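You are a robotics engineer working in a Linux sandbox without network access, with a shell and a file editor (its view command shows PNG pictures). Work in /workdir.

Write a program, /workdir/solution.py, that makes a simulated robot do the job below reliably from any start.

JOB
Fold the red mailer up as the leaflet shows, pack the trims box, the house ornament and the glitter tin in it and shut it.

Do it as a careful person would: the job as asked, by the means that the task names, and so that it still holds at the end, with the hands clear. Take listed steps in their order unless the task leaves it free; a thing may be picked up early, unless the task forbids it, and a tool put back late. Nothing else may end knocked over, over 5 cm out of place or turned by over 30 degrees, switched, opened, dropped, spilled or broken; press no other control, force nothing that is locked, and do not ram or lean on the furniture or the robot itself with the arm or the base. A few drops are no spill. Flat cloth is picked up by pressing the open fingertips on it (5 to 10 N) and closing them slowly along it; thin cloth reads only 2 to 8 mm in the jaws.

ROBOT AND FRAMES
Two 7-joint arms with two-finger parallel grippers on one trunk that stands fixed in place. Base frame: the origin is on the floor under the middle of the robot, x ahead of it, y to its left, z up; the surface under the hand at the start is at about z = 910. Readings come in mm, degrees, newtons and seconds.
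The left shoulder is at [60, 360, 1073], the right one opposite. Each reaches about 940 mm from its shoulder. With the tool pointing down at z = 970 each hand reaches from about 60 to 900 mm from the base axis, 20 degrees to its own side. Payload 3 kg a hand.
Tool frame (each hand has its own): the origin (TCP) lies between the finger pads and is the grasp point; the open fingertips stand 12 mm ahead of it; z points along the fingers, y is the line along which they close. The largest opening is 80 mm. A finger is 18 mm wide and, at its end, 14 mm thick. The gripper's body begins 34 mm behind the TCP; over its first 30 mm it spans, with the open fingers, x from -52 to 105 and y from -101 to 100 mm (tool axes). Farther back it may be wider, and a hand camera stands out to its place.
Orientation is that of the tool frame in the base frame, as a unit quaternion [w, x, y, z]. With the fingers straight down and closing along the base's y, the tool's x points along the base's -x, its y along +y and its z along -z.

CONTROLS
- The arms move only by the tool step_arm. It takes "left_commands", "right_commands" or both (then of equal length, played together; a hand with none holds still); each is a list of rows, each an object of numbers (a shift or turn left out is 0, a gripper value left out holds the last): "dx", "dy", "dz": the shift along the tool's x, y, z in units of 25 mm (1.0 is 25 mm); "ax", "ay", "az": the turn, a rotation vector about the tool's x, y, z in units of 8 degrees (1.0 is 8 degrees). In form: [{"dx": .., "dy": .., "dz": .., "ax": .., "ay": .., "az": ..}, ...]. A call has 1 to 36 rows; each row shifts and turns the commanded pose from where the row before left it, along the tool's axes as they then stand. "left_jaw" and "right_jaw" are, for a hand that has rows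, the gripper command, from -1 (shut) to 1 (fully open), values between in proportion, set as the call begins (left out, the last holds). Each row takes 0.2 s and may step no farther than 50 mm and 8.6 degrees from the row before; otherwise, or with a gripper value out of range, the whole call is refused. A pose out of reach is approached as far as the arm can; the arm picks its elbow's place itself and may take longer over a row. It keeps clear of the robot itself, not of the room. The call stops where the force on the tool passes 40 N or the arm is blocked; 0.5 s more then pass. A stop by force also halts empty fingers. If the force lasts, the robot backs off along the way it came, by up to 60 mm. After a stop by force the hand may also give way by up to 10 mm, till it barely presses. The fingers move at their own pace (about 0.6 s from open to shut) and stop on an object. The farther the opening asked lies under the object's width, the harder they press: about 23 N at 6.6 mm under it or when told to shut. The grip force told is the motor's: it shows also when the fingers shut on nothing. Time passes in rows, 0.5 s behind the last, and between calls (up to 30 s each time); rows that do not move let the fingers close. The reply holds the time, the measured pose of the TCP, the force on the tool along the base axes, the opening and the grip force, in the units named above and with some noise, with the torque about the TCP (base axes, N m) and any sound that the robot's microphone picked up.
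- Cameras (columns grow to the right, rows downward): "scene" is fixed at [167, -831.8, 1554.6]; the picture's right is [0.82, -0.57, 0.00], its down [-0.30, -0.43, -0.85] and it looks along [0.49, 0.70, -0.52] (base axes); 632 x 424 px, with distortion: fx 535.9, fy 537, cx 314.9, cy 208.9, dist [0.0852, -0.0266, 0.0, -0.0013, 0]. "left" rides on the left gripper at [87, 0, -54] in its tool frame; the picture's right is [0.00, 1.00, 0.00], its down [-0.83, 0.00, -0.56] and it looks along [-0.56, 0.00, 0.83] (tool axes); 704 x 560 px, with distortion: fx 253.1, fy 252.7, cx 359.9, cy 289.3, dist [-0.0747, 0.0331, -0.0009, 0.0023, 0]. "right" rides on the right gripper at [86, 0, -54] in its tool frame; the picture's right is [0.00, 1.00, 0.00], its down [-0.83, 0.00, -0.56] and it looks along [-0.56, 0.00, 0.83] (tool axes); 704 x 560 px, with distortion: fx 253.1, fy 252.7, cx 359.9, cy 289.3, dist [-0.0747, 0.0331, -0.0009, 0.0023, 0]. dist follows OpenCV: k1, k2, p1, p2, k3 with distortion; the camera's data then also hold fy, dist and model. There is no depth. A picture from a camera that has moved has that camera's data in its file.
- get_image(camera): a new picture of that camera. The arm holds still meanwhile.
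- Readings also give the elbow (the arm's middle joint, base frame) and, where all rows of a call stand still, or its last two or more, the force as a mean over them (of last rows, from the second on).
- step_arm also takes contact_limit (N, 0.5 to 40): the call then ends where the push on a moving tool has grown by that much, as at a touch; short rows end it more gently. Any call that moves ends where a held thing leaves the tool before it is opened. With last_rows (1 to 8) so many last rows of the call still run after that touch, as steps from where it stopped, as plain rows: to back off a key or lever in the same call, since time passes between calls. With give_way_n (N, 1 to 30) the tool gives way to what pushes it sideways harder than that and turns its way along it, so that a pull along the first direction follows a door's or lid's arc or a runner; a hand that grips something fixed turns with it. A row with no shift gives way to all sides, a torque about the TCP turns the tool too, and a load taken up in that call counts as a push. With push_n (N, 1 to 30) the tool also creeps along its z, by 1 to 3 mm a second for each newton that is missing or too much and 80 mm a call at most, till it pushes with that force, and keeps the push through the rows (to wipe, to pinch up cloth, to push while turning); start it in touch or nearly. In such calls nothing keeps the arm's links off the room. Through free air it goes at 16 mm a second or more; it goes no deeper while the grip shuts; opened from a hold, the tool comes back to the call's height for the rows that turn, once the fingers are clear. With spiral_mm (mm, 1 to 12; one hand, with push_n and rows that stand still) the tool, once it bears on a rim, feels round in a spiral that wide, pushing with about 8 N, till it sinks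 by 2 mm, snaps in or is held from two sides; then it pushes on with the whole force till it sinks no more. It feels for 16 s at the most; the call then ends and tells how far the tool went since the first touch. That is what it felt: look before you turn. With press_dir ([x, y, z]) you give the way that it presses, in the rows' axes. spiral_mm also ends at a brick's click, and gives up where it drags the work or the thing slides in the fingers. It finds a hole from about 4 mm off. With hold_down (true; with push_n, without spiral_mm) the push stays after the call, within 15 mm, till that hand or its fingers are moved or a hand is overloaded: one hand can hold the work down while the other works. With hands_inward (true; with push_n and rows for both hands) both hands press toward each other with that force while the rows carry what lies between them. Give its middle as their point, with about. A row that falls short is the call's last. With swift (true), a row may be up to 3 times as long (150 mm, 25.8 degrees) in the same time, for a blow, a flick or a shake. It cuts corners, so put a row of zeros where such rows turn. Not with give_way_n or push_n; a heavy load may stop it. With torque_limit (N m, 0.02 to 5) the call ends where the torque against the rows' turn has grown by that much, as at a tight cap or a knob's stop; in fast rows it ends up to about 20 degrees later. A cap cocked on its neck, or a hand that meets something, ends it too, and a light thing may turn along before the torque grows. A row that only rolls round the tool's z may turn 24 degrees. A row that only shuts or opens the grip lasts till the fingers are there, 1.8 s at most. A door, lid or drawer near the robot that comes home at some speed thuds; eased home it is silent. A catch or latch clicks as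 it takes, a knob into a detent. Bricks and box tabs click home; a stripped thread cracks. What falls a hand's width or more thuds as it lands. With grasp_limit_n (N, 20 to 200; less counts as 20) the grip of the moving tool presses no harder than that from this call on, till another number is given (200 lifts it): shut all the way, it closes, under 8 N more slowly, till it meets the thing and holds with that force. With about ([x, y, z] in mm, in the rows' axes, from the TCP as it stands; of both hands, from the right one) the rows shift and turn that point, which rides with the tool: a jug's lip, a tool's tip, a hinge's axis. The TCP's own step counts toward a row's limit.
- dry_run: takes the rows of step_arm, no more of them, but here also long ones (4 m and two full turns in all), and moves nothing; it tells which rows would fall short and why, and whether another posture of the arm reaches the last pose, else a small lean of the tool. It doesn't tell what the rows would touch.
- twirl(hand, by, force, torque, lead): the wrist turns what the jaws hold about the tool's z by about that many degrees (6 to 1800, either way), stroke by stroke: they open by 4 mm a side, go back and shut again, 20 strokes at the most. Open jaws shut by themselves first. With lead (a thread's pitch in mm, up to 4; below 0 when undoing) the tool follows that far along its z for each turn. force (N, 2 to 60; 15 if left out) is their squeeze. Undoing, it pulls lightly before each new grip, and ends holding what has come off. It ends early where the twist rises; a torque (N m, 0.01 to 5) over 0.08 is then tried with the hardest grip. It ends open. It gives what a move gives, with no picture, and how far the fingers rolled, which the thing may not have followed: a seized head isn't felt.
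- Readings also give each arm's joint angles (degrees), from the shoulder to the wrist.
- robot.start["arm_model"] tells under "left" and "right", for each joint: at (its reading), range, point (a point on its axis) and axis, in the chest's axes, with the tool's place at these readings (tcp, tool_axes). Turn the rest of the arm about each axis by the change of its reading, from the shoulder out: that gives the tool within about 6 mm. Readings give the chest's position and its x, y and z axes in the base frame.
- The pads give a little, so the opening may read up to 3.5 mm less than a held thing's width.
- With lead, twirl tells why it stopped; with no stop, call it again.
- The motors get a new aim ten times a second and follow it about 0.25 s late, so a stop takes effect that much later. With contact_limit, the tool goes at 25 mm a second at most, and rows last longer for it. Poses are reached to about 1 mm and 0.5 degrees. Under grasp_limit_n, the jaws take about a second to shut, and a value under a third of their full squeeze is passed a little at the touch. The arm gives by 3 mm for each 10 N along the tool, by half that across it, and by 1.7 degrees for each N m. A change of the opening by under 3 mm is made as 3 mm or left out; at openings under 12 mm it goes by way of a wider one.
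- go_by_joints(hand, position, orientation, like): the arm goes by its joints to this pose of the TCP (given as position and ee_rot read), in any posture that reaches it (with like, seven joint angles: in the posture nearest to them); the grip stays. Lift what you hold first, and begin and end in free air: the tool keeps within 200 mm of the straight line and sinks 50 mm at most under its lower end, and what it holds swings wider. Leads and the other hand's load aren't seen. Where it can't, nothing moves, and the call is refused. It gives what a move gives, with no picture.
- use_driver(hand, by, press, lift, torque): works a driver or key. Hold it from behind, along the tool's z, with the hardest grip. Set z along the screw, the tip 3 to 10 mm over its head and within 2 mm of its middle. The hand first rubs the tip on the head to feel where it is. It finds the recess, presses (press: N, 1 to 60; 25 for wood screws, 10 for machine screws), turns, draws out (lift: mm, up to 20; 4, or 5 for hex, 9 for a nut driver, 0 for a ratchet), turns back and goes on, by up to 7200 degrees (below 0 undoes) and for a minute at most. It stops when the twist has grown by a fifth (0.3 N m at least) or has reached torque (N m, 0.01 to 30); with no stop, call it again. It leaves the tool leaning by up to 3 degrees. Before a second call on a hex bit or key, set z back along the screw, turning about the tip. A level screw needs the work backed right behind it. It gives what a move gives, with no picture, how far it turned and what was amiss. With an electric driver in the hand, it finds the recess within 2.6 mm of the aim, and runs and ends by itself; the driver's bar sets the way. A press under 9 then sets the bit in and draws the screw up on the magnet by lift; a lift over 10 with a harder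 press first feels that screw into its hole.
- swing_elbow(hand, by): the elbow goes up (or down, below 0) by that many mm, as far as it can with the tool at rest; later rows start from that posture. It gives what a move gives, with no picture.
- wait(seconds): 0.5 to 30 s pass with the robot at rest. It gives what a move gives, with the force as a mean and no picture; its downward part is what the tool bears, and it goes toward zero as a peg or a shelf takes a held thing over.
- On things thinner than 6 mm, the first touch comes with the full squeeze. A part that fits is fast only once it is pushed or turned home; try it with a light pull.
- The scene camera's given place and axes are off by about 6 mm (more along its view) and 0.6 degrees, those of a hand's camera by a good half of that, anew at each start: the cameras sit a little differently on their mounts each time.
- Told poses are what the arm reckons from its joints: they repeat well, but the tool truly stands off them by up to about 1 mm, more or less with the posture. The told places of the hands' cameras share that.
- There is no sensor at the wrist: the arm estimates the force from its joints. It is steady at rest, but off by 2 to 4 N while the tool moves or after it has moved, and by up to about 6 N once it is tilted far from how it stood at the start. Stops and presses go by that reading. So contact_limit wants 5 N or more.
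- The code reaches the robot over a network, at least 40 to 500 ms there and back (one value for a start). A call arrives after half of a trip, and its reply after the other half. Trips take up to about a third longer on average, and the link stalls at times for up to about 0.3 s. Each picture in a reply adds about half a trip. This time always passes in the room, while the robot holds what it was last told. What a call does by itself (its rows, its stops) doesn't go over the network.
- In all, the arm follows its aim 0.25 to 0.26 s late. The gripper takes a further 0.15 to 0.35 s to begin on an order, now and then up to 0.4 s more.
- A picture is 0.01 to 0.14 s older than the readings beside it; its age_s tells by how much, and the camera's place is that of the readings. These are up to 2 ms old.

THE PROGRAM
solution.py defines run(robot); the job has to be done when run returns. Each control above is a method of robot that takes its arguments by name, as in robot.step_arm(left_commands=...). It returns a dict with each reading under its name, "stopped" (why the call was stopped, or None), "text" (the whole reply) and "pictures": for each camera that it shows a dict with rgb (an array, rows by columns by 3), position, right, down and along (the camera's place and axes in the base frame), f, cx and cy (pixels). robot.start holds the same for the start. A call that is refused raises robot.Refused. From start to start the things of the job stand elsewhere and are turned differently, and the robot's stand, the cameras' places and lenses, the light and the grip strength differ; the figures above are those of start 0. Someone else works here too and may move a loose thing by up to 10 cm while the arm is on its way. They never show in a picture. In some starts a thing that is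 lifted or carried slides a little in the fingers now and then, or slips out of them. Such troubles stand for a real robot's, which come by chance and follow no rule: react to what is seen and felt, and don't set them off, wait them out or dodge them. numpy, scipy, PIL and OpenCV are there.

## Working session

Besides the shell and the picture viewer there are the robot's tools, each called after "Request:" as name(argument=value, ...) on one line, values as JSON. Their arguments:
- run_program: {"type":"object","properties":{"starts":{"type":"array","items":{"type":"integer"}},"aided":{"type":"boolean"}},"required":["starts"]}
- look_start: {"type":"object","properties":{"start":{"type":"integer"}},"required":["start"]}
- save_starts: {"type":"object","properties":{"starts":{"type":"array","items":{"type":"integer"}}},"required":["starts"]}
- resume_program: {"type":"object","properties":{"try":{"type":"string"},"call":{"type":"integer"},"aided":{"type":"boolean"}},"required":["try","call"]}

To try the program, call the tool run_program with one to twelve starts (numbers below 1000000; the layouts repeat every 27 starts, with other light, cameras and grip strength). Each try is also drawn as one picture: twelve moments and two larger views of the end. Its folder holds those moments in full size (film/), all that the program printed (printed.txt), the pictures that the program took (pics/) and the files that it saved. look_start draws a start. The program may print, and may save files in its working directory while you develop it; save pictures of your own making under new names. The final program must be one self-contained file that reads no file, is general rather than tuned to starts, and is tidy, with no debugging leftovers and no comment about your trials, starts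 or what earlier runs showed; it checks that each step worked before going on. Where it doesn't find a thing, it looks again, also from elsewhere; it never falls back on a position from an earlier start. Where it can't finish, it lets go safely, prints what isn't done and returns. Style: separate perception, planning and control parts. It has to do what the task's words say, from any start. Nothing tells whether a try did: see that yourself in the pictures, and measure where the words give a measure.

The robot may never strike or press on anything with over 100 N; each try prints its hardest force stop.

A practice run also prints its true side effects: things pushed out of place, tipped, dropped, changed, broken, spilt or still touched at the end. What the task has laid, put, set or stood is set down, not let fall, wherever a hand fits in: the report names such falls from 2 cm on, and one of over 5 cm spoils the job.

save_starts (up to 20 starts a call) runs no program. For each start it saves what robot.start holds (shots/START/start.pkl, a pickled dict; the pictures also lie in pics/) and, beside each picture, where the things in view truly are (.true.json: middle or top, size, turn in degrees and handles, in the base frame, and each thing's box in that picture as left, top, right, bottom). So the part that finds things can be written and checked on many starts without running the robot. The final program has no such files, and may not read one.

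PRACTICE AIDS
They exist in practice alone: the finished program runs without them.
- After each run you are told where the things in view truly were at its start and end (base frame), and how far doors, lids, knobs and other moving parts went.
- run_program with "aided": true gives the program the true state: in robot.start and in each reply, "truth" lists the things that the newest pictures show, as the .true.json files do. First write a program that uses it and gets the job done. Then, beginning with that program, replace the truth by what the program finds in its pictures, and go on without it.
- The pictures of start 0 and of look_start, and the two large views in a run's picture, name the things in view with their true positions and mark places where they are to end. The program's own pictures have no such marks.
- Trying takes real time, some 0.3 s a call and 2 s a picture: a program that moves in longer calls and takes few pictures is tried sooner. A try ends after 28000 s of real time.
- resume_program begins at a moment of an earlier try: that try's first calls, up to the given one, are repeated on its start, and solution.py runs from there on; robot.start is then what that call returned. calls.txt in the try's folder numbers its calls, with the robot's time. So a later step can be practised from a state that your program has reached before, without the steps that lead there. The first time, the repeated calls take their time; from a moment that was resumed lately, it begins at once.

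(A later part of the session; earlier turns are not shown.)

Request:
run_program(starts=[72,73,74,75,76,77,78,79,80,81,82,83], aided=true)

```text
start 72: the program ran to its end; ended at 1029 s after 664 calls; force stops 0; side effects: none; picture: runs/133_start72/film.png
truly, at the start (base frame, mm): red mailer middle [577.0, 135.0, 911.0], turned -74.0 degrees; trims box middle [751.0, -64.0, 919.0], turned -100.0 degrees; red mailer inside top [581.0, 136.0, 913.0], turned -74.0 degrees; house ornament middle [500.0, -110.0, 919.0], turned 30.0 degrees; glitter tin middle [661.0, -161.0, 919.0], turned -16.0 degrees; red mailer left wall top middle [530.0, 298.0, 911.0], turned to 0.0 degrees (shut 90.0, open 0.0); red mailer left inner wall middle [520.0, 334.0, 911.0], turned to 0.0 degrees (shut 90.0, open 0.0); red mailer left outer wall middle [541.0, 262.0, 911.0], turned to -0.0 degrees (shut 90.0, open 0.0); red mailer left back ear middle [628.0, 273.0, 911.0], turned to 0.0 degrees (shut 90.0, open 0.0); red mailer left front ear middle [461.0, 226.0, 911.0], turned to -0.0 degrees (shut 90.0, open 0.0); snowy tree middle [565.0, -257.0, 957.0], turned -90.0 degrees; red door gable middle [502.0, -350.0, 975.0], turned -135.0 degrees; snowy tree middle [618.0, -310.0, 957.0], turned -90.0 degrees; dishwasher tablet middle [620.0, 460.0, 917.0], turned -66.0 degrees; red mailer left lid wing middle [714.0, 290.0, 911.0], turned to 0.0 degrees (shut 90.0, open 0.0); window wall middle [472.0, -320.0, 949.0], turned -135.0 degrees
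truly, at the end (base frame, mm): red mailer right wall top middle [562.0, 2.0, 980.0], turned to 88.4 degrees (shut 90.0, open 0.0); red mailer left wall top middle [561.0, 193.0, 980.0], turned to 89.3 degrees (shut 90.0, open 0.0); red mailer left front ear middle [531.0, 193.0, 944.0], turned to 89.5 degrees (shut 90.0, open 0.0); red mailer right lid wing middle [563.0, 11.0, 952.0], turned to 90.7 degrees (shut 90.0, open 0.0); red mailer left lid wing middle [563.0, 185.0, 952.0], turned to 89.6 degrees (shut 90.0, open 0.0); red mailer right outer wall middle [562.0, -1.0, 946.0], turned to 89.6 degrees (shut 90.0, open 0.0); red mailer left outer wall middle [561.0, 196.0, 946.0], turned to 89.6 degrees (shut 90.0, open 0.0); red mailer right inner wall middle [562.0, 6.0, 946.0], turned to 91.0 degrees (shut 90.0, open 0.0); red mailer left inner wall middle [561.0, 189.0, 946.0], turned to 90.1 degrees (shut 90.0, open 0.0); red mailer lid middle [562.0, 98.0, 977.0], turned to 91.2 degrees (shut 90.0, open 0.0); red mailer front wall middle [507.0, 98.0, 945.0], turned to 89.3 degrees (shut 90.0, open 0.0); window wall middle [442.0, -290.0, 949.0], turned -135.0 degrees; snowy tree middle [565.0, -257.0, 957.0], turned -90.0 degrees; window wall middle [472.0, -320.0, 949.0], turned -135.0 degrees; red door gable middle [502.0, -350.0, 975.0], turned -135.0 degrees; dishwasher tablet middle [620.0, 460.0, 917.0], turned -66.0 degrees
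truly, parts that move: red mailer left wall top turns from 90 (shut) to 0 (open) degrees: 0 at the start, -0.1 to 99.2 on the way, 89.3 at the end; red mailer left inner wall turns from 90 (shut) to 0 (open) degrees: 0 at the start, -0.1 to 109.4 on the way, 90.1 at the end; red mailer left outer wall turns from 90 (shut) to 0 (open) degrees: -0 at the start, -0 to 90.4 on the way, 89.6 at the end; red mailer left back ear turns from 90 (shut) to 0 (open) degrees: 0 at the start, -26.6 to 132.3 on the way, 89.5 at the end; red mailer left front ear turns from 90 (shut) to 0 (open) degrees: -0 at the start, -28.1 to 123.8 on the way, 89.5 at the end; red mailer left lid wing turns from 90 (shut) to 0 (open) degrees: 0 at the start, -0.6 to 169.6 on the way, 89.6 at the end; red mailer right outer wall turns from 90 (shut) to 0 (open) degrees: -0 at the start, -1.5 to 90.4 on the way, 89.6 at the end; red mailer right wall top turns from 90 (shut) to 0 (open) degrees: 0 at the start, -0.3 to 98.2 on the way, 88.4 at the end

start 73: the program ran to its end; ended at 1015 s after 703 calls; force stops 0; side effects: tablet was pushed out of place; picture: runs/133_start73/film.png
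truly, at the start (base frame, mm): red mailer middle [689.0, 215.0, 911.0], turned -141.0 degrees; trims box middle [748.0, -203.0, 919.0], turned -134.0 degrees; red mailer inside top [691.0, 212.0, 913.0], turned -141.0 degrees; house ornament middle [573.0, -214.0, 919.0], turned -128.0 degrees; glitter tin middle [601.0, -101.0, 919.0], turned -153.0 degrees; snowy tree middle [565.0, -307.0, 957.0], turned -90.0 degrees; window wall middle [442.0, -340.0, 949.0], turned -135.0 degrees; window wall middle [472.0, -370.0, 949.0], turned -135.0 degrees; red door gable middle [502.0, -400.0, 975.0], turned -135.0 degrees; snowy tree middle [618.0, -360.0, 957.0], turned -90.0 degrees; blue window gable middle [531.0, -429.0, 975.0], turned -135.0 degrees; wall holder middle [487.0, -385.0, 919.0], turned -135.0 degrees; red mailer right front ear middle [542.0, 208.0, 911.0], turned to -0.0 degrees (shut 90.0, open 0.0); red mailer front wall middle [634.0, 284.0, 911.0], turned to 0.0 degrees (shut 90.0, open 0.0); red mailer right outer wall middle [586.0, 132.0, 911.0], turned to -0.0 degrees (shut 90.0, open 0.0); red mailer right wall top middle [556.0, 109.0, 911.0], turned to 0.0 degrees (shut 90.0, open 0.0)
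truly, at the end (base frame, mm): red mailer left wall top middle [560.0, 197.0, 979.0], turned to 93.0 degrees (shut 90.0, open 0.0); red mailer right wall top middle [558.0, 6.0, 980.0], turned to 86.9 degrees (shut 90.0, open 0.0); red mailer left front ear middle [529.0, 197.0, 944.0], turned to 89.5 degrees (shut 90.0, open 0.0); red mailer right front ear middle [528.0, 7.0, 944.0], turned to 89.5 degrees (shut 90.0, open 0.0); red mailer left lid wing middle [561.0, 187.0, 952.0], turned to 92.5 degrees (shut 90.0, open 0.0); red mailer right lid wing middle [560.0, 15.0, 952.0], turned to 90.2 degrees (shut 90.0, open 0.0); red mailer left outer wall middle [560.0, 200.0, 946.0], turned to 89.6 degrees (shut 90.0, open 0.0); red mailer right outer wall middle [558.0, 3.0, 946.0], turned to 89.6 degrees (shut 90.0, open 0.0); red mailer left inner wall middle [560.0, 193.0, 946.0], turned to 86.4 degrees (shut 90.0, open 0.0); red mailer right inner wall middle [558.0, 10.0, 946.0], turned to 92.5 degrees (shut 90.0, open 0.0); red mailer lid middle [559.0, 102.0, 977.0], turned to 91.2 degrees (shut 90.0, open 0.0); red mailer front wall middle [504.0, 102.0, 945.0], turned to 89.3 degrees (shut 90.0, open 0.0); red mailer tuck flap middle [507.0, 102.0, 945.0], turned to 88.4 degrees (shut 90.0, open 0.0); dishwasher tablet middle [546.0, 437.0, 917.0], turned -106.0 degrees; window wall middle [442.0, -340.0, 949.0], turned -135.0 degrees; snowy tree middle [565.0, -307.0, 957.0], turned -90.0 degrees
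truly, parts that move: red mailer right front ear turns from 90 (shut) to 0 (open) degrees: -0 at the start, -26.4 to 126.7 on the way, 89.5 at the end; red mailer front wall turns from 90 (shut) to 0 (open) degrees: 0 at the start, 0 to 146.5 on the way, 89.3 at the end; red mailer right outer wall turns from 90 (shut) to 0 (open) degrees: -0 at the start, -0 to 90.5 on the way, 89.6 at the end; red mailer right wall top turns from 90 (shut) to 0 (open) degrees: 0 at the start, -0.6 to 89.3 on the way, 86.9 at the end; red mailer right back ear turns from 90 (shut) to 0 (open) degrees: 0 at the start, -20.5 to 133.8 on the way, 89.5 at the end; red mailer right lid wing turns from 90 (shut) to 0 (open) degrees: 0 at the start, -0.8 to 170.9 on the way, 90.2 at the end; red mailer left front ear turns from 90 (shut) to 0 (open) degrees: -0 at the start, -26.4 to 125.4 on the way, 89.5 at the end; red mailer right inner wall turns from 90 (shut) to 0 (open) degrees: 0 at the start, 0 to 124.2 on the way, 92.5 at the end

start 74: the program ran to its end; ended at 1107 s after 683 calls; force stops 1, the hardest at 40 N; side effects: none; picture: runs/133_start74/film.png
truly, at the start (base frame, mm): red mailer middle [583.0, 140.0, 911.0], turned -72.0 degrees; trims box middle [739.0, -169.0, 919.0], turned -164.0 degrees; red mailer inside top [587.0, 141.0, 913.0], turned -72.0 degrees; house ornament middle [503.0, -93.0, 919.0], turned 23.0 degrees; glitter tin middle [610.0, -235.0, 919.0], turned 158.0 degrees; snowy tree middle [565.0, -307.0, 957.0], turned -90.0 degrees; red mailer back wall middle [667.0, 168.0, 911.0], turned to -0.0 degrees (shut 90.0, open 0.0); red mailer left back ear middle [628.0, 280.0, 911.0], turned to 0.0 degrees (shut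 90.0, open 0.0); red mailer lid middle [749.0, 195.0, 911.0], turned to -0.0 degrees (shut 90.0, open 0.0); red mailer left lid wing middle [713.0, 301.0, 911.0], turned to 0.0 degrees (shut 90.0, open 0.0); window wall middle [442.0, -340.0, 949.0], turned -135.0 degrees; red door gable middle [502.0, -400.0, 975.0], turned -135.0 degrees; window wall middle [472.0, -370.0, 949.0], turned -135.0 degrees; red mailer left outer wall middle [541.0, 266.0, 911.0], turned to -0.0 degrees (shut 90.0, open 0.0); snowy tree middle [618.0, -360.0, 957.0], turned -90.0 degrees; blue window gable middle [531.0, -430.0, 975.0], turned -135.0 degrees
truly, at the end (base frame, mm): red mailer left wall top middle [562.0, 195.0, 980.0], turned to 89.6 degrees (shut 90.0, open 0.0); red mailer right wall top middle [561.0, 5.0, 980.0], turned to 88.2 degrees (shut 90.0, open 0.0); red mailer left front ear middle [531.0, 195.0, 944.0], turned to 89.5 degrees (shut 90.0, open 0.0); red mailer left lid wing middle [563.0, 186.0, 953.0], turned to 91.6 degrees (shut 90.0, open 0.0); red mailer right lid wing middle [562.0, 13.0, 953.0], turned to 91.2 degrees (shut 90.0, open 0.0); red mailer left outer wall middle [562.0, 198.0, 946.0], turned to 89.6 degrees (shut 90.0, open 0.0); red mailer right outer wall middle [561.0, 1.0, 946.0], turned to 89.6 degrees (shut 90.0, open 0.0); red mailer left inner wall middle [562.0, 191.0, 946.0], turned to 89.8 degrees (shut 90.0, open 0.0); red mailer right inner wall middle [561.0, 8.0, 946.0], turned to 91.2 degrees (shut 90.0, open 0.0); red mailer lid middle [561.0, 100.0, 978.0], turned to 90.7 degrees (shut 90.0, open 0.0); red mailer front wall middle [507.0, 100.0, 945.0], turned to 89.2 degrees (shut 90.0, open 0.0); red mailer tuck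 flap middle [510.0, 100.0, 946.0], turned to 88.9 degrees (shut 90.0, open 0.0); dishwasher tablet middle [620.0, 410.0, 917.0], turned -66.0 degrees; window wall middle [442.0, -340.0, 949.0], turned -135.0 degrees; snowy tree middle [565.0, -307.0, 957.0], turned -90.0 degrees; dishwasher tablet middle [635.0, 470.0, 917.0], turned -78.0 degrees
truly, parts that move: red mailer back wall turns from 90 (shut) to 0 (open) degrees: -0 at the start, -0.1 to 146.3 on the way, 91.1 at the end; red mailer left back ear turns from 90 (shut) to 0 (open) degrees: 0 at the start, -21.5 to 133 on the way, 89.5 at the end; red mailer lid turns from 90 (shut) to 0 (open) degrees: -0 at the start, -7.1 to 90.7 on the way, 90.7 at the end; red mailer left lid wing turns from 90 (shut) to 0 (open) degrees: 0 at the start, -1.6 to 171.6 on the way, 91.6 at the end; red mailer left outer wall turns from 90 (shut) to 0 (open) degrees: -0 at the start, -0.5 to 90.3 on the way, 89.6 at the end; red mailer right outer wall turns from 90 (shut) to 0 (open) degrees: -0 at the start, -1.5 to 90.4 on the way, 89.6 at the end; red mailer right wall top turns from 90 (shut) to 0 (open) degrees: 0 at the start, -0.7 to 96.2 on the way, 88.2 at the end; red mailer right inner wall turns from 90 (shut) to 0 (open) degrees: 0 at the start, 0 to 109.2 on the way, 91.2 at the end
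Trying to pack the house ornament: the thing left the fingers.

start 75: the program ran to its end; ended at 1060 s after 713 calls; force stops 0; side effects: none; picture: runs/133_start75/film.png
truly, at the start (base frame, mm): red mailer middle [642.0, 96.0, 911.0], turned -112.0 degrees; trims box middle [776.0, -182.0, 919.0], turned -64.0 degrees; red mailer inside top [646.0, 95.0, 913.0], turned -112.0 degrees; house ornament middle [574.0, -223.0, 919.0], turned -178.0 degrees; glitter tin middle [656.0, -157.0, 919.0], turned 144.0 degrees; window wall middle [492.0, -340.0, 949.0], turned -135.0 degrees; window wall middle [522.0, -370.0, 949.0], turned -135.0 degrees; red door gable middle [552.0, -400.0, 975.0], turned -135.0 degrees; snowy tree middle [615.0, -307.0, 957.0], turned -90.0 degrees; red mailer front wall middle [561.0, 129.0, 911.0], turned to 0.0 degrees (shut 90.0, open 0.0); red mailer right inner wall middle [566.0, -96.0, 911.0], turned to 0.0 degrees (shut 90.0, open 0.0); red mailer left front ear middle [606.0, 239.0, 911.0], turned to -0.0 degrees (shut 90.0, open 0.0); wall holder middle [537.0, -385.0, 919.0], turned -135.0 degrees; blue window gable middle [581.0, -429.0, 975.0], turned -135.0 degrees; red mailer left outer wall middle [691.0, 219.0, 911.0], turned to -0.0 degrees (shut 90.0, open 0.0); red mailer right wall top middle [580.0, -62.0, 911.0], turned to 0.0 degrees (shut 90.0, open 0.0)
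truly, at the end (base frame, mm): red mailer right wall top middle [576.0, 5.0, 980.0], turned to 88.1 degrees (shut 90.0, open 0.0); red mailer left wall top middle [573.0, 196.0, 980.0], turned to 89.1 degrees (shut 90.0, open 0.0); red mailer right front ear middle [546.0, 5.0, 944.0], turned to 89.5 degrees (shut 90.0, open 0.0); red mailer left front ear middle [543.0, 195.0, 944.0], turned to 89.5 degrees (shut 90.0, open 0.0); red mailer right lid wing middle [578.0, 14.0, 952.0], turned to 91.3 degrees (shut 90.0, open 0.0); red mailer right outer wall middle [576.0, 2.0, 946.0], turned to 89.6 degrees (shut 90.0, open 0.0); red mailer left lid wing middle [575.0, 187.0, 952.0], turned to 90.8 degrees (shut 90.0, open 0.0); red mailer right inner wall middle [576.0, 9.0, 946.0], turned to 91.3 degrees (shut 90.0, open 0.0); red mailer left outer wall middle [573.0, 199.0, 946.0], turned to 89.6 degrees (shut 90.0, open 0.0); red mailer left inner wall middle [573.0, 192.0, 946.0], turned to 90.3 degrees (shut 90.0, open 0.0); red mailer lid middle [575.0, 100.0, 977.0], turned to 91.4 degrees (shut 90.0, open 0.0); red mailer front wall middle [520.0, 99.0, 945.0], turned to 89.3 degrees (shut 90.0, open 0.0); red mailer back wall middle [628.0, 101.0, 946.0], turned to 91.1 degrees (shut 90.0, open 0.0); window wall middle [492.0, -340.0, 949.0], turned -135.0 degrees; dishwasher tablet middle [670.0, 410.0, 917.0], turned -66.0 degrees; snowy tree middle [615.0, -307.0, 957.0], turned -90.0 degrees
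truly, parts that move: red mailer front wall turns from 90 (shut) to 0 (open) degrees: 0 at the start, 0 to 148 on the way, 89.3 at the end; red mailer right inner wall turns from 90 (shut) to 0 (open) degrees: 0 at the start, 0 to 111.4 on the way, 91.3 at the end; red mailer left front ear turns from 90 (shut) to 0 (open) degrees: -0 at the start, -30.1 to 124.4 on the way, 89.5 at the end; red mailer left outer wall turns from 90 (shut) to 0 (open) degrees: -0 at the start, -0 to 90.3 on the way, 89.6 at the end; red mailer right wall top turns from 90 (shut) to 0 (open) degrees: 0 at the start, -0.6 to 98.8 on the way, 88.1 at the end; red mailer right outer wall turns from 90 (shut) to 0 (open) degrees: -0 at the start, -2.1 to 90.3 on the way, 89.6 at the end; red mailer right back ear turns from 90 (shut) to 0 (open) degrees: 0 at the start, -26.1 to 135 on the way, 89.5 at the end; red mailer left wall top turns from 90 (shut) to 0 (open) degrees: 0 at the start, 0 to 99.3 on the way, 89.1 at the end

start 76: the program ran to its end; ended at 949 s after 643 calls; force stops 0; side effects: none; picture: runs/133_start76/film.png
truly, at the start (base frame, mm): red mailer middle [647.0, -16.0, 911.0], turned 2.0 degrees; trims box middle [730.0, -216.0, 919.0], turned 93.0 degrees; red mailer inside top [647.0, -12.0, 913.0], turned 2.0 degrees; house ornament middle [531.0, -289.0, 919.0], turned -9.0 degrees; glitter tin middle [609.0, -327.0, 919.0], turned -101.0 degrees; red mailer left back ear middle [525.0, 67.0, 911.0], turned to 0.0 degrees (shut 90.0, open 0.0); red mailer left lid wing middle [529.0, 155.0, 911.0], turned to 0.0 degrees (shut 90.0, open 0.0); red door gable middle [502.0, -500.0, 975.0], turned -135.0 degrees; red mailer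 left outer wall middle [515.0, -20.0, 911.0], turned to -0.0 degrees (shut 90.0, open 0.0); red mailer left wall top middle [477.0, -21.0, 911.0], turned to -0.0 degrees (shut 90.0, open 0.0); blue window gable middle [531.0, -529.0, 975.0], turned -135.0 degrees; red mailer left inner wall middle [441.0, -22.0, 911.0], turned to -0.0 degrees (shut 90.0, open 0.0); red mailer back wall middle [644.0, 72.0, 911.0], turned to -0.0 degrees (shut 90.0, open 0.0); window wall middle [472.0, -470.0, 949.0], turned -135.0 degrees; red mailer lid middle [641.0, 159.0, 911.0], turned to -0.0 degrees (shut 90.0, open 0.0); window wall middle [442.0, -440.0, 949.0], turned -135.0 degrees
truly, at the end (base frame, mm): red mailer right wall top middle [557.0, -36.0, 980.0], turned to 89.6 degrees (shut 90.0, open 0.0); red mailer left wall top middle [560.0, 154.0, 980.0], turned to 88.3 degrees (shut 90.0, open 0.0); red mailer right front ear middle [527.0, -36.0, 944.0], turned to 89.5 degrees (shut 90.0, open 0.0); red mailer left front ear middle [529.0, 154.0, 944.0], turned to 89.5 degrees (shut 90.0, open 0.0); red mailer right lid wing middle [559.0, -28.0, 952.0], turned to 90.7 degrees (shut 90.0, open 0.0); red mailer left lid wing middle [561.0, 146.0, 953.0], turned to 90.2 degrees (shut 90.0, open 0.0); red mailer right outer wall middle [557.0, -40.0, 946.0], turned to 89.6 degrees (shut 90.0, open 0.0); red mailer left outer wall middle [560.0, 157.0, 946.0], turned to 89.6 degrees (shut 90.0, open 0.0); red mailer right inner wall middle [557.0, -33.0, 946.0], turned to 89.8 degrees (shut 90.0, open 0.0); red mailer left inner wall middle [560.0, 150.0, 946.0], turned to 91.1 degrees (shut 90.0, open 0.0); red mailer lid middle [559.0, 59.0, 978.0], turned to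 91.0 degrees (shut 90.0, open 0.0); red mailer front wall middle [504.0, 59.0, 945.0], turned to 89.3 degrees (shut 90.0, open 0.0); red mailer tuck flap middle [507.0, 59.0, 945.0], turned to 88.7 degrees (shut 90.0, open 0.0); dishwasher tablet middle [623.0, 311.0, 917.0], turned -61.0 degrees; dishwasher tablet middle [635.0, 370.0, 917.0], turned -78.0 degrees; dishwasher program dial middle [453.0, 265.0, 797.0], turned to 0.0 degrees (shut 0.0, open 240.0)
truly, parts that move: red mailer left back ear turns from 90 (shut) to 0 (open) degrees: 0 at the start, -25.2 to 134.1 on the way, 89.5 at the end; red mailer left lid wing turns from 90 (shut) to 0 (open) degrees: 0 at the start, -0.8 to 171.5 on the way, 90.2 at the end; red mailer left outer wall turns from 90 (shut) to 0 (open) degrees: -0 at the start, -0.2 to 90.4 on the way, 89.6 at the end; red mailer left wall top turns from 90 (shut) to 0 (open) degrees: -0 at the start, -0 to 99.4 on the way, 88.3 at the end; red mailer left inner wall turns from 90 (shut) to 0 (open) degrees: -0 at the start, -0 to 109.3 on the way, 91.1 at the end; red mailer back wall turns from 90 (shut) to 0 (open) degrees: -0 at the start, -0.1 to 147.9 on the way, 91.1 at the end; red mailer lid turns from 90 (shut) to 0 (open) degrees: -0 at the start, -6.9 to 91 on the way, 91 at the end; red mailer front wall turns from 90 (shut) to 0 (open) degrees: 0 at the start, 0 to 147.5 on the way, 89.3 at the end

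start 77: the program ran to its end; ended at 1132 s after 619 calls; force stops 0; side effects: church tree0 tipped; church tree0 was pushed out of place; picture: runs/133_start77/film.png
truly, at the start (base frame, mm): red mailer middle [628.0, 181.0, 911.0], turned -97.0 degrees; trims box middle [765.0, -148.0, 919.0], turned 122.0 degrees; red mailer inside top [632.0, 181.0, 913.0], turned -97.0 degrees; house ornament middle [514.0, -57.0, 919.0], turned -169.0 degrees; glitter tin middle [560.0, -164.0, 919.0], turned 8.0 degrees; snowy tree middle [618.0, -310.0, 957.0], turned -90.0 degrees; blue window gable middle [531.0, -379.0, 975.0], turned -135.0 degrees; red door gable middle [502.0, -350.0, 975.0], turned -135.0 degrees; snowy tree middle [565.0, -257.0, 957.0], turned -90.0 degrees; window wall middle [472.0, -320.0, 949.0], turned -135.0 degrees; red mailer front wall middle [541.0, 193.0, 911.0], turned to 0.0 degrees (shut 90.0, open 0.0); window wall middle [442.0, -290.0, 949.0], turned -135.0 degrees; wall holder middle [487.0, -335.0, 919.0], turned -135.0 degrees; red mailer left front ear middle [557.0, 310.0, 911.0], turned to -0.0 degrees (shut 90.0, open 0.0); red mailer right front ear middle [527.0, 75.0, 911.0], turned to -0.0 degrees (shut 90.0, open 0.0); red mailer left outer wall middle [645.0, 313.0, 911.0], turned to -0.0 degrees (shut 90.0, open 0.0)
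truly, at the end (base frame, mm): red mailer left wall top middle [559.0, 183.0, 979.0], turned to 90.7 degrees (shut 90.0, open 0.0); red mailer right wall top middle [561.0, -7.0, 980.0], turned to 89.0 degrees (shut 90.0, open 0.0); red mailer right front ear middle [530.0, -7.0, 944.0], turned to 89.5 degrees (shut 90.0, open 0.0); red mailer left lid wing middle [561.0, 174.0, 953.0], turned to 93.0 degrees (shut 90.0, open 0.0); red mailer right lid wing middle [562.0, 2.0, 953.0], turned to 92.1 degrees (shut 90.0, open 0.0); red mailer left outer wall middle [559.0, 186.0, 946.0], turned to 89.6 degrees (shut 90.0, open 0.0); red mailer right outer wall middle [561.0, -11.0, 946.0], turned to 89.6 degrees (shut 90.0, open 0.0); red mailer left inner wall middle [559.0, 179.0, 946.0], turned to 88.7 degrees (shut 90.0, open 0.0); red mailer right inner wall middle [561.0, -4.0, 946.0], turned to 90.4 degrees (shut 90.0, open 0.0); red mailer lid middle [560.0, 88.0, 978.0], turned to 90.4 degrees (shut 90.0, open 0.0); red mailer tuck flap middle [509.0, 88.0, 946.0], turned to 89.2 degrees (shut 90.0, open 0.0); red mailer front wall middle [506.0, 88.0, 945.0], turned to 89.2 degrees (shut 90.0, open 0.0); snowy tree middle [553.0, -207.0, 935.0], turned -138.0 degrees; window wall middle [442.0, -290.0, 949.0], turned -135.0 degrees; red mailer back wall middle [613.0, 88.0, 946.0], turned to 91.1 degrees (shut 90.0, open 0.0); window wall middle [472.0, -320.0, 949.0], turned -135.0 degrees
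truly, parts that move: red mailer front wall turns from 90 (shut) to 0 (open) degrees: 0 at the start, 0 to 146.3 on the way, 89.2 at the end; red mailer left front ear turns from 90 (shut) to 0 (open) degrees: -0 at the start, -26 to 126.5 on the way, 89.5 at the end; red mailer right front ear turns from 90 (shut) to 0 (open) degrees: -0 at the start, -26 to 125.6 on the way, 89.5 at the end; red mailer left outer wall turns from 90 (shut) to 0 (open) degrees: -0 at the start, -0.4 to 90.4 on the way, 89.6 at the end; red mailer right wall top turns from 90 (shut) to 0 (open) degrees: 0 at the start, -0.4 to 98.9 on the way, 89 at the end; red mailer right outer wall turns from 90 (shut) to 0 (open) degrees: -0 at the start, -1.7 to 90.4 on the way, 89.6 at the end; red mailer left wall top turns from 90 (shut) to 0 (open) degrees: 0 at the start, 0 to 99.2 on the way, 90.7 at the end; red mailer right inner wall turns from 90 (shut) to 0 (open) degrees: 0 at the start, 0 to 104 on the way, 90.4 at the end

start 78: the program ran to its end; ended at 1154 s after 680 calls; force stops 0; side effects: none; picture: runs/133_start78/film.png
truly, at the start (base frame, mm): red mailer middle [682.0, 165.0, 911.0], turned 37.0 degrees; trims box middle [817.0, -158.0, 919.0], turned 36.0 degrees; red mailer inside top [679.0, 169.0, 913.0], turned 37.0 degrees; house ornament middle [577.0, -154.0, 919.0], turned 165.0 degrees; glitter tin middle [672.0, -57.0, 919.0], turned 79.0 degrees; red door gable middle [552.0, -350.0, 975.0], turned -135.0 degrees; window wall middle [492.0, -290.0, 949.0], turned -135.0 degrees; window wall middle [522.0, -320.0, 949.0], turned -135.0 degrees; blue window gable middle [581.0, -380.0, 975.0], turned -135.0 degrees; snowy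 tree middle [615.0, -257.0, 957.0], turned -90.0 degrees; red mailer lid middle [578.0, 305.0, 911.0], turned to -0.0 degrees (shut 90.0, open 0.0); red mailer back wall middle [629.0, 236.0, 911.0], turned to -0.0 degrees (shut 90.0, open 0.0); wall holder middle [537.0, -335.0, 919.0], turned -135.0 degrees; red mailer right lid wing middle [668.0, 372.0, 911.0], turned to 0.0 degrees (shut 90.0, open 0.0); snowy tree middle [668.0, -310.0, 957.0], turned -90.0 degrees; red mailer right back ear middle [725.0, 306.0, 911.0], turned to 0.0 degrees (shut 90.0, open 0.0)
truly, at the end (base frame, mm): red mailer right wall top middle [577.0, 6.0, 980.0], turned to 88.9 degrees (shut 90.0, open 0.0); red mailer left wall top middle [574.0, 196.0, 980.0], turned to 89.3 degrees (shut 90.0, open 0.0); red mailer right front ear middle [547.0, 6.0, 944.0], turned to 89.5 degrees (shut 90.0, open 0.0); red mailer right lid wing middle [578.0, 15.0, 953.0], turned to 92.2 degrees (shut 90.0, open 0.0); red mailer left lid wing middle [575.0, 187.0, 953.0], turned to 92.0 degrees (shut 90.0, open 0.0); red mailer right outer wall middle [577.0, 3.0, 946.0], turned to 89.6 degrees (shut 90.0, open 0.0); red mailer left outer wall middle [574.0, 200.0, 946.0], turned to 89.6 degrees (shut 90.0, open 0.0); red mailer right inner wall middle [577.0, 10.0, 946.0], turned to 90.5 degrees (shut 90.0, open 0.0); red mailer left inner wall middle [574.0, 193.0, 946.0], turned to 90.1 degrees (shut 90.0, open 0.0); red mailer lid middle [576.0, 101.0, 978.0], turned to 90.8 degrees (shut 90.0, open 0.0); red mailer front wall middle [521.0, 100.0, 945.0], turned to 89.2 degrees (shut 90.0, open 0.0); red mailer tuck flap middle [524.0, 100.0, 945.0], turned to 88.9 degrees (shut 90.0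, open 0.0); window wall middle [492.0, -290.0, 949.0], turned -135.0 degrees; snowy tree middle [615.0, -257.0, 957.0], turned -90.0 degrees; window wall middle [522.0, -320.0, 949.0], turned -135.0 degrees; red door gable middle [552.0, -350.0, 975.0], turned -135.0 degrees
truly, parts that move: red mailer lid turns from 90 (shut) to 0 (open) degrees: -0 at the start, -6.6 to 90.8 on the way, 90.8 at the end; red mailer back wall turns from 90 (shut) to 0 (open) degrees: -0 at the start, -0.7 to 148.9 on the way, 91.1 at the end; red mailer right lid wing turns from 90 (shut) to 0 (open) degrees: 0 at the start, -1.2 to 172 on the way, 92.2 at the end; red mailer right back ear turns from 90 (shut) to 0 (open) degrees: 0 at the start, -27.9 to 133.7 on the way, 89.5 at the end; red mailer left front ear turns from 90 (shut) to 0 (open) degrees: -0 at the start, -28.1 to 122.9 on the way, 89.5 at the end; red mailer left outer wall turns from 90 (shut) to 0 (open) degrees: -0 at the start, -2 to 90.4 on the way, 89.6 at the end; red mailer left wall top turns from 90 (shut) to 0 (open) degrees: -0 at the start, -0 to 99.1 on the way, 89.3 at the end; red mailer tuck flap turns from 90 (shut) to 0 (open) degrees: -0 at the start, -0 to 113.5 on the way, 88.9 at the end

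start 79: the program ran to its end; ended at 1017 s after 692 calls; force stops 1, the hardest at 40 N; side effects: none; picture: runs/133_start79/film.png
truly, at the start (base frame, mm): red mailer middle [532.0, 155.0, 911.0], turned -90.0 degrees; trims box middle [792.0, -54.0, 919.0], turned -21.0 degrees; red mailer inside top [536.0, 155.0, 913.0], turned -90.0 degrees; house ornament middle [600.0, -149.0, 919.0], turned -112.0 degrees; glitter tin middle [696.0, -150.0, 919.0], turned 128.0 degrees; window wall middle [442.0, -290.0, 949.0], turned -135.0 degrees; window wall middle [472.0, -320.0, 949.0], turned -135.0 degrees; red door gable middle [502.0, -350.0, 975.0], turned -135.0 degrees; snowy tree middle [565.0, -257.0, 957.0], turned -90.0 degrees; blue window gable middle [531.0, -380.0, 975.0], turned -135.0 degrees; wall holder middle [487.0, -335.0, 919.0], turned -135.0 degrees; red mailer left back ear middle [619.0, 274.0, 911.0], turned to 0.0 degrees (shut 90.0, open 0.0); snowy tree middle [618.0, -310.0, 957.0], turned -90.0 degrees; red mailer left lid wing middle [707.0, 266.0, 911.0], turned to 0.0 degrees (shut 90.0, open 0.0); red mailer back wall middle [620.0, 155.0, 911.0], turned to -0.0 degrees (shut 90.0, open 0.0); red mailer lid middle [707.0, 154.0, 911.0], turned to -0.0 degrees (shut 90.0, open 0.0)
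truly, at the end (base frame, mm): red mailer right wall top middle [563.0, 1.0, 980.0], turned to 88.4 degrees (shut 90.0, open 0.0); red mailer left wall top middle [560.0, 191.0, 980.0], turned to 89.1 degrees (shut 90.0, open 0.0); red mailer right front ear middle [532.0, 0.0, 944.0], turned to 89.5 degrees (shut 90.0, open 0.0); red mailer left front ear middle [529.0, 191.0, 944.0], turned to 89.5 degrees (shut 90.0, open 0.0); red mailer right lid wing middle [564.0, 9.0, 953.0], turned to 90.5 degrees (shut 90.0, open 0.0); red mailer right outer wall middle [563.0, -3.0, 946.0], turned to 89.6 degrees (shut 90.0, open 0.0); red mailer left lid wing middle [561.0, 182.0, 953.0], turned to 91.4 degrees (shut 90.0, open 0.0); red mailer right inner wall middle [562.0, 5.0, 946.0], turned to 91.0 degrees (shut 90.0, open 0.0); red mailer left outer wall middle [560.0, 194.0, 946.0], turned to 89.6 degrees (shut 90.0, open 0.0); red mailer left inner wall middle [560.0, 187.0, 946.0], turned to 90.2 degrees (shut 90.0, open 0.0); red mailer lid middle [561.0, 96.0, 978.0], turned to 90.7 degrees (shut 90.0, open 0.0); red mailer front wall middle [507.0, 95.0, 945.0], turned to 89.2 degrees (shut 90.0, open 0.0); red mailer tuck flap middle [510.0, 95.0, 946.0], turned to 89.0 degrees (shut 90.0, open 0.0); window wall middle [442.0, -290.0, 949.0], turned -135.0 degrees; red mailer back wall middle [614.0, 97.0, 946.0], turned to 91.1 degrees (shut 90.0, open 0.0); snowy tree middle [565.0, -257.0, 957.0], turned -90.0 degrees
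truly, parts that move: red mailer left back ear turns from 90 (shut) to 0 (open) degrees: 0 at the start, -30.8 to 132.4 on the way, 89.5 at the end; red mailer left lid wing turns from 90 (shut) to 0 (open) degrees: 0 at the start, -1 to 172 on the way, 91.4 at the end; red mailer back wall turns from 90 (shut) to 0 (open) degrees: -0 at the start, -0.1 to 149.8 on the way, 91.1 at the end; red mailer lid turns from 90 (shut) to 0 (open) degrees: -0 at the start, -7.3 to 90.7 on the way, 90.7 at the end; red mailer left outer wall turns from 90 (shut) to 0 (open) degrees: -0 at the start, -0 to 90.4 on the way, 89.6 at the end; red mailer left wall top turns from 90 (shut) to 0 (open) degrees: 0 at the start, 0 to 99.4 on the way, 89.1 at the end; red mailer right wall top turns from 90 (shut) to 0 (open) degrees: 0 at the start, -0.6 to 97.8 on the way, 88.4 at the end; red mailer right outer wall turns from 90 (shut) to 0 (open) degrees: -0 at the start, -1.1 to 90.4 on the way, 89.6 at the end

start 80: the program ran to its end; ended at 977 s after 634 calls; force stops 0; side effects: none; picture: runs/133_start80/film.png
truly, at the start (base frame, mm): red mailer middle [614.0, 129.0, 911.0], turned -149.0 degrees; trims box middle [603.0, -234.0, 919.0], turned 175.0 degrees; red mailer inside top [616.0, 125.0, 913.0], turned -149.0 degrees; house ornament middle [493.0, -201.0, 919.0], turned 75.0 degrees; glitter tin middle [701.0, -198.0, 919.0], turned -92.0 degrees; snowy tree middle [515.0, -357.0, 957.0], turned -90.0 degrees; window wall middle [392.0, -390.0, 949.0], turned -135.0 degrees; window wall middle [422.0, -420.0, 949.0], turned -135.0 degrees; red door gable middle [452.0, -450.0, 975.0], turned -135.0 degrees; red mailer front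 wall middle [569.0, 204.0, 911.0], turned to 0.0 degrees (shut 90.0, open 0.0); snowy tree middle [568.0, -410.0, 957.0], turned -90.0 degrees; red mailer left front ear middle [671.0, 264.0, 911.0], turned to -0.0 degrees (shut 90.0, open 0.0); dishwasher tablet middle [570.0, 360.0, 917.0], turned -66.0 degrees; blue window gable middle [481.0, -480.0, 975.0], turned -135.0 degrees; wall holder middle [437.0, -435.0, 919.0], turned -135.0 degrees; red mailer left outer wall middle [727.0, 197.0, 911.0], turned to -0.0 degrees (shut 90.0, open 0.0)
truly, at the end (base frame, mm): red mailer left wall top middle [518.0, 175.0, 980.0], turned to 89.1 degrees (shut 90.0, open 0.0); red mailer right wall top middle [521.0, -15.0, 980.0], turned to 88.2 degrees (shut 90.0, open 0.0); red mailer left front ear middle [487.0, 175.0, 944.0], turned to 89.5 degrees (shut 90.0, open 0.0); red mailer right front ear middle [491.0, -15.0, 944.0], turned to 89.5 degrees (shut 90.0, open 0.0); red mailer left lid wing middle [519.0, 167.0, 953.0], turned to 90.6 degrees (shut 90.0, open 0.0); red mailer right lid wing middle [522.0, -6.0, 953.0], turned to 90.8 degrees (shut 90.0, open 0.0); red mailer left outer wall middle [518.0, 179.0, 946.0], turned to 89.6 degrees (shut 90.0, open 0.0); red mailer right outer wall middle [521.0, -18.0, 946.0], turned to 89.6 degrees (shut 90.0, open 0.0); red mailer left inner wall middle [518.0, 172.0, 946.0], turned to 90.3 degrees (shut 90.0, open 0.0); red mailer right inner wall middle [521.0, -11.0, 946.0], turned to 91.2 degrees (shut 90.0, open 0.0); red mailer lid middle [520.0, 80.0, 978.0], turned to 90.3 degrees (shut 90.0, open 0.0); red mailer tuck flap middle [468.0, 79.0, 946.0], turned to 89.4 degrees (shut 90.0, open 0.0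); red mailer front wall middle [465.0, 79.0, 945.0], turned to 89.2 degrees (shut 90.0, open 0.0); red mailer back wall middle [573.0, 81.0, 946.0], turned to 91.1 degrees (shut 90.0, open 0.0); dishwasher tablet middle [570.0, 360.0, 917.0], turned -66.0 degrees; dishwasher tablet middle [585.0, 420.0, 917.0], turned -78.0 degrees
truly, parts that move: red mailer front wall turns from 90 (shut) to 0 (open) degrees: 0 at the start, 0 to 148 on the way, 89.2 at the end; red mailer left front ear turns from 90 (shut) to 0 (open) degrees: -0 at the start, -30.1 to 124.6 on the way, 89.5 at the end; red mailer left outer wall turns from 90 (shut) to 0 (open) degrees: -0 at the start, -0.7 to 90.4 on the way, 89.6 at the end; red mailer right lid wing turns from 90 (shut) to 0 (open) degrees: 0 at the start, -0.9 to 172 on the way, 90.8 at the end; red mailer lid turns from 90 (shut) to 0 (open) degrees: -0 at the start, -7 to 90.3 on the way, 90.3 at the end; red mailer right back ear turns from 90 (shut) to 0 (open) degrees: 0 at the start, -21.4 to 134 on the way, 89.5 at the end; red mailer tuck flap turns from 90 (shut) to 0 (open) degrees: -0 at the start, -1 to 112.9 on the way, 89.4 at the end; red mailer back wall turns from 90 (shut) to 0 (open) degrees: -0 at the start, -0.1 to 146.4 on the way, 91.1 at the end

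start 81: the program ran to its end; ended at 1101 s after 653 calls; force stops 0; side effects: none; picture: runs/133_start81/film.png
truly, at the start (base frame, mm): red mailer middle [593.0, 109.0, 911.0], turned -66.0 degrees; trims box middle [669.0, -227.0, 919.0], turned 82.0 degrees; red mailer inside top [596.0, 111.0, 913.0], turned -66.0 degrees; house ornament middle [480.0, -78.0, 919.0], turned -33.0 degrees; glitter tin middle [473.0, -224.0, 919.0], turned 100.0 degrees; snowy tree middle [515.0, -307.0, 957.0], turned -90.0 degrees; snowy tree middle [568.0, -360.0, 957.0], turned -90.0 degrees; red door gable middle [452.0, -400.0, 975.0], turned -135.0 degrees; blue window gable middle [481.0, -429.0, 975.0], turned -135.0 degrees; window wall middle [422.0, -370.0, 949.0], turned -135.0 degrees; window wall middle [392.0, -340.0, 949.0], turned -135.0 degrees; wall holder middle [437.0, -385.0, 919.0], turned -135.0 degrees; red mailer left outer wall middle [539.0, 230.0, 911.0], turned to -0.0 degrees (shut 90.0, open 0.0); red mailer right inner wall middle [676.0, -80.0, 911.0], turned to 0.0 degrees (shut 90.0, open 0.0); red mailer left back ear middle [624.0, 253.0, 911.0], turned to 0.0 degrees (shut 90.0, open 0.0); red mailer left wall top middle [524.0, 264.0, 911.0], turned to 0.0 degrees (shut 90.0, open 0.0)
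truly, at the end (base frame, mm): red mailer left wall top middle [517.0, 195.0, 980.0], turned to 88.9 degrees (shut 90.0, open 0.0); red mailer right wall top middle [517.0, 4.0, 980.0], turned to 89.9 degrees (shut 90.0, open 0.0); red mailer left front ear middle [487.0, 195.0, 944.0], turned to 89.5 degrees (shut 90.0, open 0.0); red mailer left lid wing middle [518.0, 186.0, 953.0], turned to 92.1 degrees (shut 90.0, open 0.0); red mailer right lid wing middle [518.0, 13.0, 953.0], turned to 91.4 degrees (shut 90.0, open 0.0); red mailer left outer wall middle [517.0, 198.0, 946.0], turned to 89.6 degrees (shut 90.0, open 0.0); red mailer right outer wall middle [517.0, 1.0, 946.0], turned to 89.6 degrees (shut 90.0, open 0.0); red mailer left inner wall middle [517.0, 191.0, 946.0], turned to 90.5 degrees (shut 90.0, open 0.0); red mailer right inner wall middle [517.0, 8.0, 946.0], turned to 89.5 degrees (shut 90.0, open 0.0); red mailer lid middle [517.0, 100.0, 978.0], turned to 90.4 degrees (shut 90.0, open 0.0); red mailer tuck flap middle [466.0, 100.0, 946.0], turned to 89.2 degrees (shut 90.0, open 0.0); red mailer front wall middle [463.0, 100.0, 945.0], turned to 89.2 degrees (shut 90.0, open 0.0); dishwasher tablet middle [570.0, 410.0, 917.0], turned -66.0 degrees; window wall middle [392.0, -340.0, 949.0], turned -135.0 degrees; snowy tree middle [515.0, -307.0, 957.0], turned -90.0 degrees; dishwasher tablet middle [585.0, 470.0, 917.0], turned -78.0 degrees
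truly, parts that move: red mailer left outer wall turns from 90 (shut) to 0 (open) degrees: -0 at the start, -0 to 90.3 on the way, 89.6 at the end; red mailer right inner wall turns from 90 (shut) to 0 (open) degrees: 0 at the start, 0 to 102.2 on the way, 89.5 at the end; red mailer left back ear turns from 90 (shut) to 0 (open) degrees: 0 at the start, -27.1 to 132.6 on the way, 89.5 at the end; red mailer left wall top turns from 90 (shut) to 0 (open) degrees: 0 at the start, 0 to 99.2 on the way, 88.9 at the end; red mailer right outer wall turns from 90 (shut) to 0 (open) degrees: -0 at the start, -1 to 90.4 on the way, 89.6 at the end; red mailer right wall top turns from 90 (shut) to 0 (open) degrees: 0 at the start, -0.4 to 98.9 on the way, 89.9 at the end; red mailer right front ear turns from 90 (shut) to 0 (open) degrees: -0 at the start, -27.9 to 126.2 on the way, 89.5 at the end; red mailer left lid wing turns from 90 (shut) to 0 (open) degrees: 0 at the start, -0.1 to 172 on the way, 92.1 at the end
Trying to pack the house ornament: the thing left the fingers.

start 82: the program ran to its end; ended at 1118 s after 620 calls; force stops 0; side effects: none; picture: runs/133_start82/film.png
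truly, at the start (base frame, mm): red mailer middle [615.0, 42.0, 911.0], turned -70.0 degrees; trims box middle [830.0, -233.0, 919.0], turned 9.0 degrees; red mailer inside top [619.0, 43.0, 913.0], turned -70.0 degrees; house ornament middle [814.0, -134.0, 919.0], turned -63.0 degrees; glitter tin middle [602.0, -238.0, 919.0], turned 59.0 degrees; red mailer left wall top middle [556.0, 201.0, 911.0], turned to 0.0 degrees (shut 90.0, open 0.0); red mailer left inner wall middle [543.0, 236.0, 911.0], turned to 0.0 degrees (shut 90.0, open 0.0); red mailer left outer wall middle [569.0, 166.0, 911.0], turned to -0.0 degrees (shut 90.0, open 0.0); red mailer left front ear middle [493.0, 123.0, 911.0], turned to -0.0 degrees (shut 90.0, open 0.0); window wall middle [492.0, -440.0, 949.0], turned -135.0 degrees; red mailer left back ear middle [655.0, 183.0, 911.0], turned to 0.0 degrees (shut 90.0, open 0.0); dishwasher tablet middle [670.0, 310.0, 917.0], turned -66.0 degrees; window wall middle [522.0, -470.0, 949.0], turned -135.0 degrees; red door gable middle [552.0, -500.0, 975.0], turned -135.0 degrees; snowy tree middle [615.0, -407.0, 957.0], turned -90.0 degrees; red mailer front wall middle [533.0, 11.0, 911.0], turned to -0.0 degrees (shut 90.0, open 0.0)
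truly, at the end (base frame, mm): red mailer middle [503.0, 1.0, 965.0], turned -44.0 degrees; red mailer inside top [504.0, 2.0, 962.0], turned -44.0 degrees; red mailer left front ear middle [458.0, 90.0, 996.0], turned to 89.5 degrees (shut 90.0, open 0.0); red mailer front wall middle [526.0, 25.0, 1020.0], turned to 89.1 degrees (shut 90.0, open 0.0); red mailer left outer wall middle [456.0, 94.0, 966.0], turned to 89.6 degrees (shut 90.0, open 0.0); red mailer left inner wall middle [462.0, 89.0, 966.0], turned to 88.7 degrees (shut 90.0, open 0.0); red mailer left lid wing middle [525.0, 147.0, 937.0], turned to 92.2 degrees (shut 90.0, open 0.0); red mailer right inner wall middle [593.0, -38.0, 966.0], turned to 89.0 degrees (shut 90.0, open 0.0); red mailer right outer wall middle [598.0, -43.0, 966.0], turned to 89.6 degrees (shut 90.0, open 0.0); red mailer lid middle [587.0, 88.0, 911.0], turned to -0.0 degrees (shut 90.0, open 0.0); red mailer tuck flap middle [645.0, 147.0, 912.0], turned to 0.8 degrees (shut 90.0, open 0.0); red mailer right lid wing middle [668.0, 10.0, 912.0], turned to 0.0 degrees (shut 90.0, open 0.0); dishwasher tablet middle [670.0, 310.0, 917.0], turned -66.0 degrees; dishwasher start button middle [512.0, -18.0, 791.0], slid to -0.0 (shut 0.0, open 2.0); dishwasher program dial middle [503.0, 265.0, 797.0], turned to 0.0 degrees (shut 0.0, open 240.0); dishwasher tablet middle [685.0, 370.0, 917.0], turned -78.0 degrees
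truly, parts that move: red mailer left wall top turns from 90 (shut) to 0 (open) degrees: 0 at the start, 0 to 99.3 on the way, 90.7 at the end; red mailer left inner wall turns from 90 (shut) to 0 (open) degrees: 0 at the start, 0 to 98.9 on the way, 88.7 at the end; red mailer left outer wall turns from 90 (shut) to 0 (open) degrees: -0 at the start, -0 to 90.4 on the way, 89.6 at the end; red mailer left front ear turns from 90 (shut) to 0 (open) degrees: -0 at the start, -27.9 to 125.3 on the way, 89.5 at the end; red mailer left back ear turns from 90 (shut) to 0 (open) degrees: 0 at the start, -25.4 to 133.5 on the way, 89.5 at the end; red mailer front wall turns from 90 (shut) to 0 (open) degrees: -0 at the start, -0 to 147.4 on the way, 89.1 at the end; red mailer right outer wall turns from 90 (shut) to 0 (open) degrees: -0 at the start, -0.7 to 90.4 on the way, 89.6 at the end; red mailer right front ear turns from 90 (shut) to 0 (open) degrees: -0 at the start, -27.9 to 122.6 on the way, 89.5 at the end
Trying to fold the lid's wings: the mailer isn't seen as it should be.
Trying to fold the lid's wings: the mailer isn't seen as it should be.
Trying to fold the lid's wings: the mailer isn't seen as it should be.
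Trying to fold the lid's wings: the mailer isn't seen as it should be.
Trying to fold the lid's wings: the mailer isn't seen as it should be.
Trying to fold the lid's wings: the mailer isn't seen as it should be.
Trying to fold the lid's wings: the mailer isn't seen as it should be.

start 83: the program ran to its end; ended at 1162 s after 658 calls; force stops 0; side effects: none; picture: runs/133_start83/film.png
truly, at the start (base frame, mm): red mailer middle [630.0, 126.0, 911.0], turned -92.0 degrees; trims box middle [798.0, -95.0, 919.0], turned 25.0 degrees; red mailer inside top [634.0, 126.0, 913.0], turned -92.0 degrees; house ornament middle [500.0, -160.0, 919.0], turned -166.0 degrees; glitter tin middle [640.0, -185.0, 919.0], turned -36.0 degrees; window wall middle [442.0, -290.0, 949.0], turned -135.0 degrees; red door gable middle [502.0, -350.0, 975.0], turned -135.0 degrees; window wall middle [472.0, -320.0, 949.0], turned -135.0 degrees; red mailer front wall middle [542.0, 129.0, 911.0], turned to 0.0 degrees (shut 90.0, open 0.0); red mailer left front ear middle [546.0, 248.0, 911.0], turned to -0.0 degrees (shut 90.0, open 0.0); blue window gable middle [531.0, -380.0, 975.0], turned -135.0 degrees; snowy tree middle [565.0, -257.0, 957.0], turned -90.0 degrees; red mailer left outer wall middle [633.0, 259.0, 911.0], turned to -0.0 degrees (shut 90.0, open 0.0); wall holder middle [487.0, -335.0, 919.0], turned -135.0 degrees; red mailer left wall top middle [634.0, 296.0, 911.0], turned to 0.0 degrees (shut 90.0, open 0.0); red mailer back wall middle [718.0, 124.0, 911.0], turned to -0.0 degrees (shut 90.0, open 0.0)
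truly, at the end (base frame, mm): red mailer right wall top middle [561.0, 4.0, 980.0], turned to 88.5 degrees (shut 90.0, open 0.0); red mailer left wall top middle [559.0, 195.0, 980.0], turned to 88.4 degrees (shut 90.0, open 0.0); red mailer right front ear middle [531.0, 4.0, 944.0], turned to 89.5 degrees (shut 90.0, open 0.0); red mailer left front ear middle [529.0, 194.0, 944.0], turned to 89.5 degrees (shut 90.0, open 0.0); red mailer right lid wing middle [562.0, 14.0, 953.0], turned to 93.1 degrees (shut 90.0, open 0.0); red mailer left lid wing middle [561.0, 186.0, 953.0], turned to 92.4 degrees (shut 90.0, open 0.0); red mailer right outer wall middle [561.0, 1.0, 946.0], turned to 89.6 degrees (shut 90.0, open 0.0); red mailer left outer wall middle [559.0, 198.0, 946.0], turned to 89.6 degrees (shut 90.0, open 0.0); red mailer right inner wall middle [561.0, 8.0, 946.0], turned to 90.9 degrees (shut 90.0, open 0.0); red mailer left inner wall middle [559.0, 191.0, 946.0], turned to 91.0 degrees (shut 90.0, open 0.0); red mailer lid middle [561.0, 100.0, 978.0], turned to 90.5 degrees (shut 90.0, open 0.0); red mailer front wall middle [506.0, 99.0, 945.0], turned to 89.2 degrees (shut 90.0, open 0.0); red mailer tuck flap middle [509.0, 99.0, 946.0], turned to 89.2 degrees (shut 90.0, open 0.0); window wall middle [442.0, -290.0, 949.0], turned -135.0 degrees; red mailer back wall middle [614.0, 100.0, 946.0], turned to 91.1 degrees (shut 90.0, open 0.0); snowy tree middle [565.0, -257.0, 957.0], turned -90.0 degrees
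truly, parts that move: red mailer front wall turns from 90 (shut) to 0 (open) degrees: 0 at the start, 0 to 146.3 on the way, 89.2 at the end; red mailer left front ear turns from 90 (shut) to 0 (open) degrees: -0 at the start, -26.1 to 124.7 on the way, 89.5 at the end; red mailer left outer wall turns from 90 (shut) to 0 (open) degrees: -0 at the start, -0.1 to 90.3 on the way, 89.6 at the end; red mailer left wall top turns from 90 (shut) to 0 (open) degrees: 0 at the start, 0 to 99.1 on the way, 88.4 at the end; red mailer back wall turns from 90 (shut) to 0 (open) degrees: -0 at the start, -0.1 to 147.2 on the way, 91.1 at the end; red mailer right wall top turns from 90 (shut) to 0 (open) degrees: 0 at the start, -0.4 to 98.9 on the way, 88.5 at the end; red mailer right outer wall turns from 90 (shut) to 0 (open) degrees: -0 at the start, -1.4 to 90.4 on the way, 89.6 at the end; red mailer right inner wall turns from 90 (shut) to 0 (open) degrees: 0 at the start, 0 to 109 on the way, 90.9 at the end
```

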